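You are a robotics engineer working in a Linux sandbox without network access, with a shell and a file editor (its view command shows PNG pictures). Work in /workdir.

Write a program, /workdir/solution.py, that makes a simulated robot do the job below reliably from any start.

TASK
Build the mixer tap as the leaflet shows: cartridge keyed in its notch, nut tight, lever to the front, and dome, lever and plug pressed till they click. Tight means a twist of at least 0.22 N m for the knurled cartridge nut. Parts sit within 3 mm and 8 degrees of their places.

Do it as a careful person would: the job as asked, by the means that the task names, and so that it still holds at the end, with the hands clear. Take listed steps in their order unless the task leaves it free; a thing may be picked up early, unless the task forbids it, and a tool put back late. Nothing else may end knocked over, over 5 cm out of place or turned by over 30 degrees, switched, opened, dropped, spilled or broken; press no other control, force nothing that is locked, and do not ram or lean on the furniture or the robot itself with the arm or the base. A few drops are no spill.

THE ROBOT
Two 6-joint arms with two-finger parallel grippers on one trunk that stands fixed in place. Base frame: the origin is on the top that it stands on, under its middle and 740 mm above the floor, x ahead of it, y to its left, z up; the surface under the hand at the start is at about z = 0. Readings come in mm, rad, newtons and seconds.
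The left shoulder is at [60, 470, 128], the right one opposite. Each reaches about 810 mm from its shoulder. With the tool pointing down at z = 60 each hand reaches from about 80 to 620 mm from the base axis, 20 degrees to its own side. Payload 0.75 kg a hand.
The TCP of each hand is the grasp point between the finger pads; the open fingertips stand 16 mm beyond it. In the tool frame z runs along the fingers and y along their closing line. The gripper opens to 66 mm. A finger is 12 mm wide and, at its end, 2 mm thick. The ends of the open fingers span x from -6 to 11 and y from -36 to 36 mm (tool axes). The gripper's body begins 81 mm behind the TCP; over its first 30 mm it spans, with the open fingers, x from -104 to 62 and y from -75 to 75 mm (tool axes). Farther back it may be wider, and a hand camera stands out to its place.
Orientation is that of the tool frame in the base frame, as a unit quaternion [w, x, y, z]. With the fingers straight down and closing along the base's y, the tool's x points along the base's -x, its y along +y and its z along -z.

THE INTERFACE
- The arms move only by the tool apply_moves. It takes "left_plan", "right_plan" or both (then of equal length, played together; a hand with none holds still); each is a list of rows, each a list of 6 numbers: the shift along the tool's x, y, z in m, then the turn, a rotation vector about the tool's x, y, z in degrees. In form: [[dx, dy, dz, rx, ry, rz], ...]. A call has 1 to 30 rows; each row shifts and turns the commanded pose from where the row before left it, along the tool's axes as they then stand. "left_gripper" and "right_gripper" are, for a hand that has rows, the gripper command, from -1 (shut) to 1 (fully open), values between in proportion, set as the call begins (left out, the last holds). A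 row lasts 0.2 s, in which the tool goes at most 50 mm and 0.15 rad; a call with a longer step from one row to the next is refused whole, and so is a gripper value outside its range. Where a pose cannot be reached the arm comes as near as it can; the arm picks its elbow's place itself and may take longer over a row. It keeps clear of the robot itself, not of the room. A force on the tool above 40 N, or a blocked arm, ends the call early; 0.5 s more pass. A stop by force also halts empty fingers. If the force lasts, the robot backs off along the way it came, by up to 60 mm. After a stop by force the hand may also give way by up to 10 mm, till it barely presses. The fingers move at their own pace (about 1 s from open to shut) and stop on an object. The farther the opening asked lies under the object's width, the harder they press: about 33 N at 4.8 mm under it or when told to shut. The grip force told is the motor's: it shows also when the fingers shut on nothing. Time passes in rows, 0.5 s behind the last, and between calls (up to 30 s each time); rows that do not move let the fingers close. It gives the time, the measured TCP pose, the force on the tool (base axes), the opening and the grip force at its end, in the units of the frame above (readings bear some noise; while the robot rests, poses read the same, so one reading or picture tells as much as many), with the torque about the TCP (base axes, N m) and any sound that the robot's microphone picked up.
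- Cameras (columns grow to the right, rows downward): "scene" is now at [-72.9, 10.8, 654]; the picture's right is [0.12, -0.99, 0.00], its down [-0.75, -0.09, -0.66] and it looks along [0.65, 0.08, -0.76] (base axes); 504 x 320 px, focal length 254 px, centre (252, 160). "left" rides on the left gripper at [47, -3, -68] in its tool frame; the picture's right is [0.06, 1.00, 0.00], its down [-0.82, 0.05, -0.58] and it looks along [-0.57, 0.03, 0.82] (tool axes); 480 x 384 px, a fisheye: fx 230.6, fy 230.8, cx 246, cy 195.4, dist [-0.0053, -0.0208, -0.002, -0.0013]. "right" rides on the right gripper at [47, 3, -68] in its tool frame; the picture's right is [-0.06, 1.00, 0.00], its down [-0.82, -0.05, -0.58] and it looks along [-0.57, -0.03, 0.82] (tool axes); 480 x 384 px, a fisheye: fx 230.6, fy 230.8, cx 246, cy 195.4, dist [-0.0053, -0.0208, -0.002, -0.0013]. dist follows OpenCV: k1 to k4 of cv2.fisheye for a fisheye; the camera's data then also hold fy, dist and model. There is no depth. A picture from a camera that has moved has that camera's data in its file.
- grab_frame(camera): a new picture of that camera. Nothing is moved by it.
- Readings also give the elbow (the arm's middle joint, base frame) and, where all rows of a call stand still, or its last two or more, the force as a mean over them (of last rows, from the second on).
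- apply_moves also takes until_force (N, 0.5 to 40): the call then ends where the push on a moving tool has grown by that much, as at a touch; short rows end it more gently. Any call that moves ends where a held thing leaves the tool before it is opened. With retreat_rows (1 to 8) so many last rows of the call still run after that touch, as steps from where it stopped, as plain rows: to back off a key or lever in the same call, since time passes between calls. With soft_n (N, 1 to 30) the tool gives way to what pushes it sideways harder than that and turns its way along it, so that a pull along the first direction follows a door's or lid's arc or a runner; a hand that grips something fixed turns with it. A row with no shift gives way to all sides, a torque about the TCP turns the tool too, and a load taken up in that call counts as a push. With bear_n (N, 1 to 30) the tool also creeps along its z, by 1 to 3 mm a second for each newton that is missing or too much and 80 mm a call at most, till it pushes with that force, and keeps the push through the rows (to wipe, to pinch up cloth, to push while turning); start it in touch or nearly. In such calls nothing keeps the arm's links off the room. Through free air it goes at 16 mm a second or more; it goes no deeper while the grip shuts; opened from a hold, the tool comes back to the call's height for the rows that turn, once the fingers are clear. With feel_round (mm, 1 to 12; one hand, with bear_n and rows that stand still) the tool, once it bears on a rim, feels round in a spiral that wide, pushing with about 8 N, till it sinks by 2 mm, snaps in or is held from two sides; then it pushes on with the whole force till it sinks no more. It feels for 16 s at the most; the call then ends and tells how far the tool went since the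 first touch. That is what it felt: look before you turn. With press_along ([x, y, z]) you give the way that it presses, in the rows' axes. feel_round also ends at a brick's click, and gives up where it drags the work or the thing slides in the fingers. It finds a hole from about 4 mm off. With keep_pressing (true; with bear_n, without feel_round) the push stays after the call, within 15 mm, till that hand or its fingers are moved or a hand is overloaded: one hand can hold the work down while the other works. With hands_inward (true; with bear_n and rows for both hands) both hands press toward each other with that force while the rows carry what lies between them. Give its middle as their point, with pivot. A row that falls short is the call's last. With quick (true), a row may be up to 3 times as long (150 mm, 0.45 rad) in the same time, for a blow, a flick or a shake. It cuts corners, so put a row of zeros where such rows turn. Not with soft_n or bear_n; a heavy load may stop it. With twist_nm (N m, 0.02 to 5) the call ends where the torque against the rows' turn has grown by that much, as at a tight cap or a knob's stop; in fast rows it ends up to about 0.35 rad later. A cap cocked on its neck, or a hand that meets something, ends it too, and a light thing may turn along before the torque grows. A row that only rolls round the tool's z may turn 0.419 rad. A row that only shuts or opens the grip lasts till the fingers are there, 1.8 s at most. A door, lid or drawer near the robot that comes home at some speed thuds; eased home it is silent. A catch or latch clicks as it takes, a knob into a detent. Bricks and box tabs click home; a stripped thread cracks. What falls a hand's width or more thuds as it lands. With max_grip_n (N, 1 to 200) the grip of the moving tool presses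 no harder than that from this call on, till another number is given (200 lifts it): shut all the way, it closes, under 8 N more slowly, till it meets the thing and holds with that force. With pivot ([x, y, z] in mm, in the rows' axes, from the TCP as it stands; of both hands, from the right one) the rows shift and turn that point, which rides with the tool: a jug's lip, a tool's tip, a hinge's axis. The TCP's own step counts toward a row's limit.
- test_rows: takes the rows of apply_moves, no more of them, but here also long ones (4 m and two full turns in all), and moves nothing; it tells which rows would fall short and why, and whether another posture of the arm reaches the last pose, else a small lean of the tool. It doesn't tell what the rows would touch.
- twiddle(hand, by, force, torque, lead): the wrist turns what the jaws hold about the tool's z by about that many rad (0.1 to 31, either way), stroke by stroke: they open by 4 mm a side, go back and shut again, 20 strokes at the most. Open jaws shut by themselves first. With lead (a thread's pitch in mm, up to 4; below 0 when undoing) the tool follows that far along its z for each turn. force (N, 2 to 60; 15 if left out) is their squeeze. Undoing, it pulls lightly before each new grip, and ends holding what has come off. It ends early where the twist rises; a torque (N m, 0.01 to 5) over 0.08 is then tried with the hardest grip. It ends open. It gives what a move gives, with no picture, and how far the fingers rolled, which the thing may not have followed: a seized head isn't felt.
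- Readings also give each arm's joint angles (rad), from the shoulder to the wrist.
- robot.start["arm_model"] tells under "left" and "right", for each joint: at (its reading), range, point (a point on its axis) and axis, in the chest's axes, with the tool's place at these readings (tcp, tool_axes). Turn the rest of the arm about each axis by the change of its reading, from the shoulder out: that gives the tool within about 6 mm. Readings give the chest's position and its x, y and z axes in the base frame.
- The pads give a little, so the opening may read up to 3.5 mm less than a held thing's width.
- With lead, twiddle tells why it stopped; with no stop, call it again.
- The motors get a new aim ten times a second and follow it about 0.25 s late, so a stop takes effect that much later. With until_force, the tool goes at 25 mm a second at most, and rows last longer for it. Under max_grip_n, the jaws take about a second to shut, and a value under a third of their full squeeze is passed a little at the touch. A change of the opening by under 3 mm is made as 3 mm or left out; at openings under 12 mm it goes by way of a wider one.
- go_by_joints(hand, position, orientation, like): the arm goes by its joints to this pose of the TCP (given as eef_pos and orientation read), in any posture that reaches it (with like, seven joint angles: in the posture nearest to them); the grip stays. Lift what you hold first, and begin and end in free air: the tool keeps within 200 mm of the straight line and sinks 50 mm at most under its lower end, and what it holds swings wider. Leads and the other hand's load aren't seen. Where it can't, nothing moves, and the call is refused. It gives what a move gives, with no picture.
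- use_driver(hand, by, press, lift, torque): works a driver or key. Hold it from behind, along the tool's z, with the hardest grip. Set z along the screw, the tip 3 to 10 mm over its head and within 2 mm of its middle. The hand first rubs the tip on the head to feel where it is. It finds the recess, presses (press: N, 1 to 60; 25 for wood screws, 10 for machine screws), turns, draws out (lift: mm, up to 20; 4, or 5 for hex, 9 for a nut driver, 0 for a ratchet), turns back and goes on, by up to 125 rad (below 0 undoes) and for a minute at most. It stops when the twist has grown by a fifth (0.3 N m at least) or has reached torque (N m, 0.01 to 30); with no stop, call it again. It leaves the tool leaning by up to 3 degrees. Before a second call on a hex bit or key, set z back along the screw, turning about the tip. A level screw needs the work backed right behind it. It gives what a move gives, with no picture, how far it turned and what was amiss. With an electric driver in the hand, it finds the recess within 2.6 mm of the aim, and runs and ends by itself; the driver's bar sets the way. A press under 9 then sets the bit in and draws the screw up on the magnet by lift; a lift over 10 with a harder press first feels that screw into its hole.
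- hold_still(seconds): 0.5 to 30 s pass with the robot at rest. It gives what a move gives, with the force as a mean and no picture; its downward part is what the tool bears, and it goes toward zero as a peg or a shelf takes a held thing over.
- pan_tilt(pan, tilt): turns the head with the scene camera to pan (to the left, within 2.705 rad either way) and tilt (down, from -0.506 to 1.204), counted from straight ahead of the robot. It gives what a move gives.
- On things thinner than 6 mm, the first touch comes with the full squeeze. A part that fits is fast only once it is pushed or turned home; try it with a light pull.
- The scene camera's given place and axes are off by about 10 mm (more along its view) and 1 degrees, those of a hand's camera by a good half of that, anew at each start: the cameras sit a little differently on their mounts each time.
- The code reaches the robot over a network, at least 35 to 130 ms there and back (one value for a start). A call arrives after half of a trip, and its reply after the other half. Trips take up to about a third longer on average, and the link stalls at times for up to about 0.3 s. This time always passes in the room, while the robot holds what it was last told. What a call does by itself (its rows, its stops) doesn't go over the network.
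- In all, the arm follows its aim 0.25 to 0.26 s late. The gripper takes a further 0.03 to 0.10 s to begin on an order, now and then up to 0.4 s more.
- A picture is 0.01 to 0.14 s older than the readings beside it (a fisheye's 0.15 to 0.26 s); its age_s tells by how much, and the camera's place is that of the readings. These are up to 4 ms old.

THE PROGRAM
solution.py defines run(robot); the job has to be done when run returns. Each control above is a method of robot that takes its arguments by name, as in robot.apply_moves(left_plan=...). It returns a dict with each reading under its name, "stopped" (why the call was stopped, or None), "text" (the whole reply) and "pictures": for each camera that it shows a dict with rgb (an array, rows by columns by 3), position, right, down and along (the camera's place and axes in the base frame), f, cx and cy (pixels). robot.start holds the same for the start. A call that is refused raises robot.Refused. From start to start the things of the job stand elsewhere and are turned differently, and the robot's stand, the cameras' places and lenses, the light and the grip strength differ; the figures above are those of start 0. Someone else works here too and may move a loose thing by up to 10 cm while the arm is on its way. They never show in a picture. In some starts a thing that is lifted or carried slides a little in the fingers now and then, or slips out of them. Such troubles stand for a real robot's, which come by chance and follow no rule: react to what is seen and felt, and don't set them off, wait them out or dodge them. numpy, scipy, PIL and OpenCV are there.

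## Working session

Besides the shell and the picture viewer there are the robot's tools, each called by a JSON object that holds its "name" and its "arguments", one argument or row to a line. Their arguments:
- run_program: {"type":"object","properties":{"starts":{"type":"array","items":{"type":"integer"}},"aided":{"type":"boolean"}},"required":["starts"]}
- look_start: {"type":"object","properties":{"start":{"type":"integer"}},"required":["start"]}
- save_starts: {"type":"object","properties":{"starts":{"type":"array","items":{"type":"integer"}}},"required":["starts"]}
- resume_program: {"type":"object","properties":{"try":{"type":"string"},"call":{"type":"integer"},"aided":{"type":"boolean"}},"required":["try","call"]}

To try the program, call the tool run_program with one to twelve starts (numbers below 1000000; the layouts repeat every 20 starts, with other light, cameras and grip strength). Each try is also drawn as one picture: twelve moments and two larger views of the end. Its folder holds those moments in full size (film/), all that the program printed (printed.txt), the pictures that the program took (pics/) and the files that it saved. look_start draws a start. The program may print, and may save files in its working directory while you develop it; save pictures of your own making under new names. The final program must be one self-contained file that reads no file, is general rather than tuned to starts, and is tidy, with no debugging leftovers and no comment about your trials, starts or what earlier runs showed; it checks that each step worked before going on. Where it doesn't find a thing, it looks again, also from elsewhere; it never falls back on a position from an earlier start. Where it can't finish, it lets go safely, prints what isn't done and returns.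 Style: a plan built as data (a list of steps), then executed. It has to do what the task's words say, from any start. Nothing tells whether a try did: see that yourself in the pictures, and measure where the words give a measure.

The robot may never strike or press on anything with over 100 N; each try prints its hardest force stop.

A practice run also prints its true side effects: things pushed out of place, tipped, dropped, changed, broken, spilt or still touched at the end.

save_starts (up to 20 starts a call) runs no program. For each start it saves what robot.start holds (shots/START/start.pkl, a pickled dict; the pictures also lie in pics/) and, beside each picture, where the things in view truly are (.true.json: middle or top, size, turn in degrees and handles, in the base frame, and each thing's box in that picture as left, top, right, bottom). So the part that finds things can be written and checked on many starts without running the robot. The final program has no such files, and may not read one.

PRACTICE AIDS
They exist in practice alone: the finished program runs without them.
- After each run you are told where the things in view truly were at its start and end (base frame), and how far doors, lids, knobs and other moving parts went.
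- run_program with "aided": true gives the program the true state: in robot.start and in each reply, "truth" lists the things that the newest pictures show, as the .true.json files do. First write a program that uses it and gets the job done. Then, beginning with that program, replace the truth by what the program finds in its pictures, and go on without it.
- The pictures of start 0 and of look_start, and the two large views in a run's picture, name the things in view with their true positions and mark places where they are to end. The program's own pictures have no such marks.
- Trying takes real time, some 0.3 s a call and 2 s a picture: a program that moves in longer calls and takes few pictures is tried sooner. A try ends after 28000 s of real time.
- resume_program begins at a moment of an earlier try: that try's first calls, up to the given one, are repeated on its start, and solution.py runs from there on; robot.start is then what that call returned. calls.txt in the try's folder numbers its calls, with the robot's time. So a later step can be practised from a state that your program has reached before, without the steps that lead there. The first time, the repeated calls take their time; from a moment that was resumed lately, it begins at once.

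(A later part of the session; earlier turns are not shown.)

```bash
cd /workdir; ls; ls src dev runs; wc -l src/*.py dev/*.py; cat src/a_geom.py src/b_view.py
```

```text
dev
pics
runs
shots
solution.py
src
start0
dev:
__pycache__
ba.py
ba1.pkl
ba1.py
build.sh
cam.py
core.py
edge.py
err1.py
finger.pkl
fingerfit.py
fingerfit2.py
kin.py
lib0.py
mont.py
rectv.py
reg0.pkl
reg0.py
t0.py

runs:
002_start4
003_start0
004_start0
005_start0
006_start1
006_start12
006_start7

src:
a_geom.py
b_view.py
c_arm.py
d_parts.py
   99 src/a_geom.py
  175 src/b_view.py
  281 src/c_arm.py
   47 src/d_parts.py
   32 dev/ba.py
   30 dev/ba1.py
   41 dev/cam.py
  602 dev/core.py
   67 dev/edge.py
   28 dev/err1.py
   51 dev/fingerfit.py
   46 dev/fingerfit2.py
   29 dev/kin.py
   30 dev/lib0.py
    9 dev/mont.py
   29 dev/rectv.py
   19 dev/reg0.py
   18 dev/t0.py
 1633 total
from collections import namedtuple

import cv2
import numpy as np

UP = np.array([0.0, 0.0, 1.0])


class Trouble(Exception):
    """A step did not work out as planned."""


# ------------------------------------------------------------------ geometry
# Poses are 4 x 4 matrices in mm. Unless said otherwise they are given in the board
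# frame: origin on the table under the tap body, x to the back, y to the left, z up.

def unit(v):
    return v / (np.linalg.norm(v, axis=-1, keepdims=True) + 1e-12)


def wrap(degrees):
    return (degrees + 180) % 360 - 180


def rotation(degrees):
    return cv2.Rodrigues(np.radians(np.asarray(degrees, float)))[0]


def rotation_vector(R):
    skew = np.array([R[2, 1] - R[1, 2], R[0, 2] - R[2, 0], R[1, 0] - R[0, 1]]) / 2
    sine, cosine = np.linalg.norm(skew), (np.trace(R) - 1) / 2
    if cosine < -0.99:
        return np.degrees(cv2.Rodrigues(np.ascontiguousarray(R))[0].ravel())
    return unit(skew) * np.degrees(np.arctan2(sine, cosine))


def pose(place=(0, 0, 0), turn=(0, 0, 0)):
    T = np.eye(4)
    T[:3, :3] = turn if np.ndim(turn) == 2 else rotation(turn)
    T[:3, 3] = place
    return T


def upright(x, y, z, yaw=0.0):
    return pose((x, y, z), (0, 0, yaw))


def hand_pose(place, yaw, lean):
    """Fingers down and leaning towards yaw, the way that the hand's camera looks."""
    return pose(place, rotation((0, 0, yaw)) @ rotation((0, -lean, 0)) @ np.diag([-1.0, 1, -1]))


def inverse(T):
    return pose(-T[:3, :3].T @ T[:3, 3], T[:3, :3].T)


def carry(T, points):
    return np.asarray(points, float) @ T[:3, :3].T + T[:3, 3]


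def nudged(T, step):
    """T shifted by step[:3] (mm) and turned about its own origin by step[3:] (degrees)."""
    return pose(T[:3, 3] + step[:3], rotation(step[3:]) @ T[:3, :3])


def raised(T, height):
    return pose(T[:3, 3] + UP * height, T[:3, :3])


def difference(A, B):
    """The step that nudges B into A."""
    return np.r_[A[:3, 3] - B[:3, 3], rotation_vector(A[:3, :3] @ B[:3, :3].T)]


def yaw_of(T):
    return np.degrees(np.arctan2(T[1, 0], T[0, 0]))


def tilt_of(T):
    return np.degrees(np.arccos(np.clip(T[2, 2], -1, 1)))


def heading(degrees):
    a = np.radians(degrees)
    return np.stack([np.cos(a), np.sin(a), 0 * a], -1)


def grid(*axes):
    return np.stack(np.meshgrid(*axes, indexing="ij"), -1).reshape(-1, len(axes))


def span(half, step):
    return np.arange(-(half // step), half // step + 1) * step


def slopes(function, size):
    """Value and Jacobian at zero of a function of a vector."""
    value = function(np.zeros(size))
    return value, np.stack([function(1e-3 * e) - value for e in np.eye(size)], -1) / 1e-3


# ------------------------------------------------------------------ outlines
# An outline is an array of edge samples. Each row holds a point, the edge's direction,
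# the direction across the edge, and how the colour changes in that direction.

LIGHTER = np.full(3, 0.58)
WARMER = np.array([1.06, 0.0, -1.06])
REDDER = np.array([1.2, -1.2, 0.0])
DARKER, COOLER, CHANGED = -LIGHTER, -WARMER, np.zeros(3)


def line(a, b, across, change, count):
    a, b = np.array(a, float), np.array(b, float)
    points = a + (b - a) * ((np.arange(count) + 0.5) / count)[:, None]
    return np.hstack([points, np.tile(np.r_[unit(b - a), across, change], (count, 1))])


def circle(radius, z, change, count, start=0.0, end=360.0):
    out = heading(start + (end - start) * (np.arange(count) + 0.5) / count)
    return np.hstack([radius * out + z * UP, np.cross(UP, out), out, np.tile(change, (count, 1))])


def flanks(radius, eye):
    """Bearings at which the sides of an upright cylinder are seen edge-on from eye."""
    towards = np.degrees(np.arctan2(eye[1], eye[0]))
    half = np.degrees(np.arccos(min(radius / (np.hypot(*eye[:2]) + 1e-9), 1)))
    return towards - half, towards + half


def far_arc(radius, z, change, count, eye):
    first, second = flanks(radius, eye)
    return circle(radius, z, change, count, second, first + 360)


def near_arc(radius, z, change, count, eye):
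    return circle(radius, z, change, count, *flanks(radius, eye))


def sides(radius, low, high, change, count, eye):
    return np.vstack([line(radius * out + low * UP, radius * out + high * UP, out, change, count)
                      for out in heading(np.array(flanks(radius, eye)))])


def placed(T, outline):
    turn = T[:3, :3].T
    return np.hstack([carry(T, outline[:, :3]), outline[:, 3:6] @ turn, outline[:, 6:9] @ turn,
                      outline[:, 9:]])


def drum(radius, low, high):
    """Corner points of a cylinder."""
    rim = radius * heading(np.arange(0.0, 360, 15))
    return np.vstack([rim + low * UP, rim + high * UP])


# ------------------------------------------------------------------ pictures

def pick(image, pixels):
    """Image values at an array of pixel places; zero outside the image."""
    flat = pixels.reshape(-1, 2).astype(np.float32)
    count = len(flat)
    flat = np.vstack([flat, np.zeros((-count % 1024, 2), np.float32)]).reshape(-1, 1024, 2)
    values = cv2.remap(image, flat, None, cv2.INTER_LINEAR)
    return values.reshape(-1, *image.shape[2:])[:count].reshape(pixels.shape[:-1] + image.shape[2:])


def response(step, change):
    """How strongly colour steps go the way that an outline expects."""
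    return np.where(np.any(change, -1), (step * change).sum(-1), 0.6 * np.linalg.norm(step, axis=-1))


class View:
    """A picture, its lens, the camera's pose and the pixels that nothing hides."""

    def __init__(self, picture):
        self.rgb = cv2.GaussianBlur(np.asarray(picture["rgb"], np.float32), (0, 0), 0.6)
        self.focal = np.array([picture["f"], picture.get("fy", picture["f"])])
        self.centre = np.array([picture["cx"], picture["cy"]]) - 0.5
        self.fisheye = picture.get("dist")
        axes = np.array([picture["right"], picture["down"], picture["along"]]).T
        left, _, right = np.linalg.svd(axes)
        self.camera = pose(picture["position"], left @ right)
        rows, columns = np.indices(self.rgb.shape[:2])
        self.clear = np.zeros(rows.shape, np.float32)
        self.clear[3:-3, 3:-3] = 1
        if self.fisheye is not None:
            self.clear[np.hypot(columns - self.centre[0], rows - self.centre[1]) > self.focal[0]] = 0

    def pixels(self, points):
        """Pixel places of points that are given in the camera's frame."""
        off_axis = np.hypot(points[..., 0], points[..., 1]) + 1e-9
        angle = np.minimum(np.arctan2(off_axis, points[..., 2]), 1.5)
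        if self.fisheye is None:
            radius = np.tan(angle)
        else:
            radius = angle * np.polyval([*self.fisheye[::-1], 1], angle * angle)
        return points[..., :2] * (radius / off_axis)[..., None] * self.focal + self.centre

    def seen(self, points):
        return self.pixels(carry(inverse(self.camera), points))

    def without(self, solids):
        """The mask of clear pixels, less those that the given convex solids cover."""
        clear = self.clear.copy()
        for corners in solids:
            ahead = carry(inverse(self.camera), corners)
            ahead = ahead[ahead[:, 2] > 0]
            if len(ahead) > 2:
                cv2.fillConvexPoly(clear, cv2.convexHull(self.pixels(ahead).round().astype(np.int32)), 0)
        return clear

    def project(self, outline):
        """Pixel places and outward normals of an outline given in the camera's frame."""
        points = outline[..., :3]
        places = self.pixels(points)
        along = unit(self.pixels(points + 0.1 * outline[..., 3:6]) - places)
        normals = np.stack([along[..., 1], -along[..., 0]], -1)
        across = self.pixels(points + 0.1 * outline[..., 6:9]) - places
        return places, normals * np.sign((normals * across).sum(-1, keepdims=True))

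    def match(self, outline, reach, clear):
        """For each sample: the best edge within reach pixels, its normal, whether there is
        one, and whether the sample is in sight."""
        places, normals = self.project(outline)
        offsets = span(reach + 2.5, 0.5)
        colours = pick(self.rgb, places[:, None] + offsets[:, None] * normals[:, None])
        steps, offsets = colours[:, 4:] - colours[:, :-4], offsets[2:-2]
        strength = response(steps, outline[:, None, 9:])
        peaks = (strength >= np.roll(strength, 1, 1)) & (strength > np.roll(strength, -1, 1))
        peaks &= (np.abs(offsets) <= reach + 0.5) & (strength > 9)
        best = (peaks * np.minimum(strength, 70) * np.exp(-(offsets / reach) ** 2)).argmax(1)
        # Colour is blurrier than brightness, so the whole step tells the edge's exact place.
        size = np.linalg.norm(steps, axis=-1)
        near = np.abs(offsets - offsets[best][:, None]) <= 1
        top, rows = np.clip((size * near).argmax(1), 1, len(offsets) - 2), np.arange(len(best))
        before, at, after = size[rows, top - 1], size[rows, top], size[rows, top + 1]
        fine = np.clip((before - after) / np.minimum(before - 2 * at + after, -1e-6), -1, 1) / 4
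        edges = places + (offsets[top] + fine)[:, None] * normals
        in_sight = pick(clear, places) > 0.99
        return edges, normals, peaks.any(1) & in_sight & (pick(clear, edges) > 0.99), in_sight

    def rate(self, outlines, blur, clear):
        """Edge support, from 0 to 1, for each of many outlines given in the camera's frame."""
        places, normals = self.project(outlines)
        soft = cv2.GaussianBlur(self.rgb, (0, 0), blur)
        steps = pick(soft, places + blur * normals) - pick(soft, places - blur * normals)
        weights = pick(clear, places)
        support = np.clip(response(steps, outlines[..., 9:]) / 25, -0.3, 1)
        return (support * weights).sum(-1) / (weights.sum(-1) + 0.2 * weights.shape[-1])

    def fit(self, outline_at, spread, reaches, clear, start=None, noise=1.0):
        """Find the parameters whose outline lies on the picture's edges.

        outline_at(parameters) gives the outline in the camera's frame; the parameters are
        expected around zero with the covariance spread."""
        prior = np.linalg.inv(spread)
        values = np.zeros(len(spread)) if start is None else np.array(start, float)
        for reach in reaches:
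            edges, normals, found, in_sight = self.match(outline_at(values), reach, clear)

            def misses(step):
                return ((self.pixels(outline_at(values + step)[:, :3]) - edges) * normals).sum(1)

            miss, slope = slopes(misses, len(values))
            for _ in range(4):
                weights = found / (1 + (3 * miss / reach) ** 2) / (noise * max(1, reach / 3)) ** 2
                information = slope.T @ (slope * weights[:, None]) + prior
                step = -np.linalg.solve(information, slope.T @ (weights * miss) + prior @ values)
                values, miss = values + step, miss + slope @ step
        hits = (found * np.exp(-miss ** 2)).sum()
        return Fit(values, np.linalg.inv(information), hits, hits / max(in_sight.sum(), 1))


Fit = namedtuple("Fit", "values spread hits share")
```

```bash
cd /workdir; cat src/c_arm.py src/d_parts.py; cat dev/build.sh; cat dev/t0.py
```

```text
# ------------------------------------------------------------------ the arms

JOINTS = [0, 1, 3, 4, 5, 6]
OPEN = 66.0
LEAST_ELBOW = 0.62
# Half the band (rad) in which friction holds each joint, and that band's middle.
FRICTION = np.array([3.0, 19.0, 8.0, 2.5, 4.0, 3.5]) / 1000
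SAG = np.array([0.0, -5.0, 0.0, 0.0, 0.0, 0.0]) / 1000
# Outline of a finger as its camera sees it, in the tool frame with the hand shut.
FINGER = np.array([[-20.0, 5.2, -36.1], [-1.3, -0.1, 14.9], [8.55, 0.35, 16.1], [15.5, 18.05, -21.1]])
FINGER_ROOT = np.array([[25.0, 20, -30], [30, 45, -35], [30, 120, -40], [20, 120, -100],
                        [-45, 60, -110], [-38, 9, -85]])
# Scatter of the errors of an arm: joint zeros, its stand, the camera's mount, and the rest.
ARM_ERRORS = np.r_[1.5, 1.5, 1.5, 3, 3, 3, 15, 15, 2, [0.4] * 3, [0.3] * 3, [0.5] * 3, [0.15] * 3]


def finger_points(points, width):
    return [(points + [0, width / 2, 0]) * [1, side, 1] for side in (1, -1)]


def finger_outline(width):
    """The edges of both fingers in the tool frame."""
    edges = []
    for corners in finger_points(FINGER, width):
        for a, b, count in zip(corners, corners[1:], (24, 5, 20)):
            across = np.cross(b - a, [47, 0, -68] - a) * -np.sign(corners[0, 1])
            edges.append(line(a, b, unit(across), LIGHTER, count))
    return np.vstack(edges)


class Arm:
    """One arm: kinematics, calibration against the board, and friction-aware moves."""

    def __init__(self, robot, side):
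        self.robot, self.side = robot, side
        model, chest = robot.start["arm_model"][side], np.array(robot.start["chest position"])
        self.rest = np.array(model["at"])[JOINTS]
        self.limits = np.array(model["range"])[JOINTS] + [0.08, -0.08]
        self.limits[2, 0] = LEAST_ELBOW
        self.pivots = np.array(model["point"])[JOINTS] + chest
        self.axes = unit(np.array(model["axis"])[JOINTS])
        left, _, right = np.linalg.svd(np.array(model["tool_axes"]).T)
        self.tool_at_rest = pose(model["tcp"] + chest, left @ right)
        self.from_base = np.eye(4)
        self.errors, self.spread = np.zeros(len(ARM_ERRORS)), np.diag(ARM_ERRORS ** 2)
        self.read(robot.start)
        self.mount = inverse(self.chain(self.joints)[0]) @ View(robot.start["pictures"][side]).camera
        self.command, self.last_look = self.joints.copy(), None
        self.lag = np.array([SAG - FRICTION, SAG + FRICTION])

    # -- kinematics

    def chain(self, joints):
        """The tool's pose in the base frame by the motors, and its Jacobian (mm, degrees)."""
        T, pivots, axes = np.eye(4), [], []
        for pivot, axis, angle in zip(self.pivots, self.axes, joints - self.rest):
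            pivots.append(carry(T, pivot))
            axes.append(T[:3, :3] @ axis)
            turn = rotation(axis * np.degrees(angle))
            T = T @ pose(pivot - turn @ pivot, turn)
        T, axes = T @ self.tool_at_rest, np.array(axes)
        return T, np.vstack([np.cross(axes, T[:3, 3] - pivots).T, np.degrees(axes).T])

    def tool(self, joints=None, errors=None):
        """Where the tool truly is."""
        joints = self.joints if joints is None else joints
        errors = self.errors if errors is None else errors
        T = self.from_base @ self.chain(joints + np.radians(errors[:6]))[0]
        return nudged(T, errors[15:] + np.r_[errors[6:9], 0, 0, 0])

    def camera(self, errors=None):
        errors = self.errors if errors is None else errors
        return self.tool(errors=errors) @ nudged(self.mount, errors[9:15])

    def solve(self, target, roll=None):
        """Joint readings that bring the tool to target, or None. The elbow is up; the
        wrist's roll is the one nearest to roll."""
        shifted = nudged(target, -self.errors[15:] - np.r_[self.errors[6:9], 0, 0, 0])
        goal = inverse(self.from_base) @ shifted
        shoulder, elbow, wrist = self.pivots[[1, 2, 4]]
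        centre = carry(goal, carry(inverse(self.tool_at_rest), wrist))
        upper, fore, distance = np.linalg.norm([elbow - shoulder, wrist - elbow, centre - shoulder], axis=1)
        if not abs(upper - fore) + 50 < distance < upper + fore - 2:
            return None

        def angle(axis, a, b):
            a, b = a - axis * (a @ axis), b - axis * (b @ axis)
            return np.arctan2(np.cross(a, b) @ axis, a @ b)

        def turn(joint, by):
            return rotation(self.axes[joint] * np.degrees(by))

        bend = np.arccos((distance ** 2 - upper ** 2 - fore ** 2) / (2 * upper * fore))
        step = np.zeros(6)
        step[0] = angle(self.axes[0], wrist - shoulder, centre - shoulder)
        step[2] = bend - angle(self.axes[2], elbow - shoulder, wrist - elbow)
        folded = elbow - shoulder + turn(2, step[2]) @ (wrist - elbow)
        step[1] = angle(self.axes[1], folded, turn(0, -step[0]) @ (centre - shoulder))
        rest = (turn(0, step[0]) @ turn(1, step[1]) @ turn(2, step[2])).T @ goal[:3, :3] \
            @ self.tool_at_rest[:3, :3].T
        pointing = rest @ self.axes[5]
        step[3] = angle(self.axes[3], self.axes[5], pointing)
        step[4] = angle(self.axes[4], self.axes[5], turn(3, -step[3]) @ pointing)
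        step[5] = angle(self.axes[5], self.axes[4], turn(4, -step[4]) @ turn(3, -step[3]) @ rest @ self.axes[4])
        joints = self.rest + step
        T, slope = self.chain(joints)
        joints += np.linalg.solve(slope, difference(goal, T)) - np.radians(self.errors[:6])
        joints[5] = np.radians(wrap(np.degrees(joints[5] - (roll or 0)))) + (roll or 0)
        inside = (joints > self.limits[:, 0]) & (joints < self.limits[:, 1])
        return joints if inside.all() and abs(joints[3]) < 1.5 and joints[4] > 0.3 else None

    # -- readings

    def read(self, reply):
        """Take in a reply. The tool's place is read more finely than the joints are."""
        joints = np.array(reply[self.side + "_joint angles"])[JOINTS]
        T, slope = self.chain(joints)
        slope, miss = slope[:3], reply[self.side + "_eef_pos"] - T[:3, 3]
        self.joints = joints + np.linalg.solve(slope.T @ slope + 200 ** 2 * np.eye(6), slope.T @ miss)
        self.width = reply[self.side + "_width"]
        force = reply.get(self.side + "_mean force", reply[self.side + "_ft_force"])
        self.force = self.from_base[:3, :3] @ force
        self.reply = reply

    def clicked(self):
        return "click" in self.reply["text"].lower()

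    # -- moving

    def play(self, commands, rests=0, **options):
        """Send the motors through a list of joint commands. Tells whether all were played."""
        rows, ends = [], []
        for goal in commands:
            start = ends[-1] if ends else self.command
            step = difference(self.chain(goal)[0], self.chain(start)[0])
            count = int(max(np.linalg.norm(step[:3]) / 32, np.linalg.norm(step[3:]) / 7,
                            np.abs(goal - start).max() / 0.125)) + 1
            for joints in np.linspace(start, goal, count + 1)[1:]:
                before = self.chain(ends[-1] if ends else self.command)[0]
                row = inverse(before) @ self.chain(joints)[0]
                rows.append([*(row[:3, 3] / 1000), *rotation_vector(row[:3, :3])])
                ends.append(joints)
        rows += [[0.0] * 6] * rests
        ends += [ends[-1] if ends else self.command] * rests
        for first in range(0, len(rows), 30):
            batch = [[float(v) for v in row] for row in rows[first:first + 30]]
            self.read(self.robot.apply_moves(**{self.side + "_plan": batch}, **options))
            if self.reply["stopped"] or "measured one" in self.reply["text"]:
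                self.command = self.joints.copy()
                return False
            self.command = ends[first + len(batch) - 1]
        return True

    def follow(self, path, **options):
        """Move through a list of joint readings, leading each joint by its friction."""
        commands, start, before = [], self.joints, self.joints
        lead = np.clip(self.command - self.joints, *self.lag)
        for joints in path:
            motion = joints - before
            share = np.clip(np.abs(motion) / 0.0006, 0, 1)
            lead = lead + share * (np.where(motion > 0, self.lag[1], self.lag[0]) - lead)
            if np.abs(motion).max() > 0.03:
                commands.append(before + 0.2 * motion + lead)
            commands.append(joints + lead)
            before = joints
        if not self.play(commands, rests=1, **options):
            return False
        moved = (self.joints - start) * np.sign(motion) > 0.0015 if len(path) == 1 else np.abs(motion) > 0.004
        return self.learn(moved, motion > 0)

    def learn(self, moved, forward):
        """Fit the friction bands to how far the joints trail their commands now."""
        trail = self.command - self.joints
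        for joint in range(6):
            low, high = self.lag[:, joint]
            edge = int(trail[joint] > high) if not low <= trail[joint] <= high else int(forward[joint])
            if moved[joint] or not low <= trail[joint] <= high:
                self.lag[edge, joint] = trail[joint]
                width = np.clip(np.diff(self.lag[:, joint])[0], 1.3 * FRICTION[joint], 2.6 * FRICTION[joint])
                self.lag[1 - edge, joint] = trail[joint] + (-width if edge else width)
        return True

    def line_to(self, target):
        """Joint readings along the straight way to target."""
        start, path = self.tool(), [self.joints]
        step = difference(target, start)
        count = int(max(np.linalg.norm(step[:3]) / 20, np.linalg.norm(step[3:]) / 6)) + 1
        for k in range(count):
            joints = self.solve(nudged(start, step * (k + 1) / count), path[-1][5])
            if joints is not None:
                path.append(joints)
        if joints is None:
            raise Trouble("a pose is out of reach")
        return path[1:]

    def go(self, target, within=None, **options):
        """Move straight to target; with within, correct till the tool is that near (mm)."""
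        for _ in range(6):
            if not self.follow(self.line_to(target), **options):
                return False
            miss = difference(target, self.tool())
            if within is None or np.linalg.norm(miss * [1, 1, 0.7, 1, 1, 0.5]) < within:
                break
        return True

    def set_grip(self, width, **options):
        self.play([], rests=1, **{self.side + "_gripper": float(2 * width / OPEN - 1)}, **options)

    # -- seeing

    def snap(self):
        """A picture from the hand's camera with the fingers masked out."""
        view = View(self.robot.grab_frame(camera=self.side)["pictures"][self.side])
        view.camera = self.camera()
        to_camera = inverse(nudged(self.mount, self.errors[9:15]))
        for corners in finger_points(np.vstack([FINGER, FINGER_ROOT]), self.width):
            border = np.linspace(corners, np.roll(corners, -1, 0), 12, axis=1).reshape(-1, 3)
            border = [view.pixels(carry(to_camera, border)).round().astype(np.int32)]
            cv2.fillPoly(view.clear, border, 0)
            cv2.polylines(view.clear, border, True, 0, 5)
        return view

    def find_mount(self, pictures):
        """Find the camera's true place on the hand from (picture, opening) pairs."""
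        spread, total = np.diag([5.0, 5, 5, 0.5, 0.5, 0.5]) ** 2, np.zeros(6)
        for number, (picture, width) in enumerate(pictures):
            view, fingers = View(picture), finger_outline(width)

            def outline_at(step):
                return placed(inverse(nudged(self.mount, total + step)), fingers)

            start = np.zeros(6)
            if number == 0:
                shifts = grid(*[span(16, 1.6)] * 3)
                points = outline_at(start)[:, :3] - (shifts @ self.mount[:3, :3])[:, None]
                places, normals = view.pixels(points), view.project(outline_at(start))[1]
                dark = cv2.GaussianBlur((view.rgb.mean(2) < 75).astype(np.float32), (0, 0), 2)
                contrast = pick(dark, places - 3 * normals) - pick(dark, places + 3 * normals)
                start[:3] = shifts[contrast.mean(1).argmax()]
            fit = view.fit(outline_at, spread, (6, 4, 3, 2, 2), view.clear, start, noise=0.4)
            if fit.share < 0.5:
                raise Trouble(f"the {self.side} camera does not see its fingers")
            total, spread = total + fit.values, fit.spread
        self.mount = nudged(self.mount, total)

    def register(self, view, outline, solids):
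        """Fit the camera's pose to an outline of known things and learn the arm's errors."""
        here = self.tool()
        if self.last_look is not None:
            keep = np.exp(-np.linalg.norm(difference(here, self.last_look) * [1, 1, 1, 3, 3, 2]) / 150)
            fade = np.r_[np.ones(15), np.full(6, keep)]
            self.errors = self.errors * fade
            self.spread = self.spread * np.outer(fade, fade) + np.diag((1 - fade ** 2 * 0.97 ** (fade < 1)) * ARM_ERRORS ** 2)
        expected = view.camera = self.camera()
        _, slope = slopes(lambda step: difference(self.camera(self.errors + step), expected), len(self.errors))
        spread = slope @ self.spread @ slope.T

        def outline_at(step):
            return placed(inverse(nudged(expected, step)), outline)

        start = np.zeros(6)
        if self.last_look is None:
            turns = np.pad(grid(*[span(10, 1.7)] * 3), ((0, 0), (3, 0)))
            support = view.rate(np.array([outline_at(turn)[::2] for turn in turns]), 4, view.clear)
            fits = [view.fit(outline_at, spread, (16, 12, 8, 6, 4, 3, 2), view.clear, turns[k])
                    for k in np.argsort(-support)[:12]]
            start = max(fits, key=lambda fit: fit.hits).values
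            view.camera = nudged(expected, start)
        doubt = np.sqrt(np.trace(spread[:3, :3]) + 12 * np.trace(spread[3:, 3:]))
        reaches = (8, 6, 4, 3, 2, 2) if doubt > 3 else (4, 3, 2, 2)
        fit = view.fit(outline_at, spread, reaches, view.without(solids), start, noise=1.5)
        if fit.share < 0.35 or fit.hits < (60 if self.last_look is None else 12):
            view.camera = expected
            return False
        gain = self.spread @ slope.T @ np.linalg.inv(spread)
        self.errors = self.errors + gain @ fit.values
        self.spread = self.spread - gain @ (spread - fit.spread) @ gain.T
        self.last_look, view.camera, view.fit_info = here, self.camera(), fit
        return True


# ------------------------------------------------------------------ the board and the parts

BOARD_TOP, PLATE_TOP, BODY_TOP, BODY_RADIUS = 12.0, 24.0, 124.0, 21.0


def board_outline(eye):
    """Edges of the board, the body's base plate and its white stripe, as seen from eye."""
    edges = []
    for x, way in ((-75, -1), (185, 1)):
        z = 0 if way * (eye[0] - x) > 0 else BOARD_TOP
        edges.append(line([x, -288, z], [x, 288, z], [way, 0, 0], COOLER, 70))
    for way in (1, -1):
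        z = 0 if way * eye[1] > 290 else BOARD_TOP
        edges.append(line([-73, way * 290, z], [183, way * 290, z], [0, way, 0], COOLER, 30))
        z = BOARD_TOP if way * eye[1] > 65 else PLATE_TOP
        edges.append(line([-22, way * 65, z], [22, way * 65, z], [0, way, 0], WARMER, 12))
        edges.append(line([-54, way * 50.3, PLATE_TOP], [-49, way * 50.3, PLATE_TOP], [0, way, 0], DARKER, 3))
    z = BOARD_TOP if eye[0] > 55 else PLATE_TOP
    edges.append(line([55, -33, z], [55, 33, z], [1, 0, 0], WARMER, 16))
    edges.append(line([-48.4, -48, PLATE_TOP], [-48.4, 48, PLATE_TOP], [1, 0, 0], DARKER, 24))
    if eye[0] < -55:
        edges.append(line([-54.8, -48, PLATE_TOP], [-54.8, 48, PLATE_TOP], [-1, 0, 0], DARKER, 24))
    return np.vstack(edges)


def find_board(view):
    """The board frame's pose in the base frame, from the scene camera, or None."""
    to_camera = inverse(view.camera)
    outline = board_outline(np.array([-300.0, 0, 600]))
    best = []
    for yaw in span(30, 3):
        turned = placed(to_camera @ upright(0, 0, 0, yaw), outline[::3])
        shifts = grid(np.arange(130.0, 480, 10), span(250, 10), [0])
        support = view.rate(turned + np.pad(shifts @ to_camera[:3, :3].T, ((0, 0), (0, 9)))[:, None], 2, view.clear)
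        best.append((support.max(), upright(*shifts[support.argmax()], yaw)))
    fits = []
    for _, guess in sorted(best, key=lambda entry: -entry[0])[:3]:
        fit = view.fit(lambda step: placed(to_camera @ nudged(guess, step), outline),
                       np.diag([20.0, 20, 15, 1, 1, 5]) ** 2, (6, 4, 3, 2), view.clear)
        fits.append((fit.share, nudged(guess, fit.values)))
    share, board = max(fits, key=lambda entry: entry[0])
    if share < 0.45:
        return None
    eye = view.camera[:3, 3]
    return upright(*(eye + (board[:3, 3] - eye) * eye[2] / (eye[2] - board[2, 3])), yaw_of(board))
#!/bin/bash
cat /workdir/src/[a-z]_*.py > /workdir/dev/core.py
from core import *
import pickle,json,time
np.set_printoptions(precision=2,suppress=True,linewidth=200)
m,X,keys=pickle.load(open('finger.pkl','rb'))
class R: pass
for i in range(20):
    r=R();r.start=pickle.load(open(f'../shots/{i}/start.pkl','rb'));t=time.time()
    B=find_board(View(r.start['pictures']['scene']))
    y0=[x for x in json.load(open(f'../shots/{i}/pics/000_scene.true.json'))['things'] if x['name']=='tap body'][0]['centre'][1]
    out=[i,B[:3,3]-[275,y0,0],round(yaw_of(B),1),round(time.time()-t,1)]
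    for h in('left','right'):
        a=Arm(r,h);a.from_base=inverse(B);m0=a.mount;a.find_mount([(r.start['pictures'][h],66)])
        q=a.joints+[.2,-.2,.3,.3,-.3,1]
        assert np.abs(a.solve(a.tool(q),q[5])-q).max()<1e-5
        r.grab_frame=lambda camera:r.start
        v=a.snap();ok=a.register(v,board_outline(v.camera[:3,3]),[drum(22,24,125)])
        out+=[(a.mount[:3,3]-m0[:3,3]).round(1),ok and (round(v.fit_info.hits),round(v.fit_info.share,2)),a.errors[:6].round(1)]
    print(*out,round(time.time()-t,1))
```

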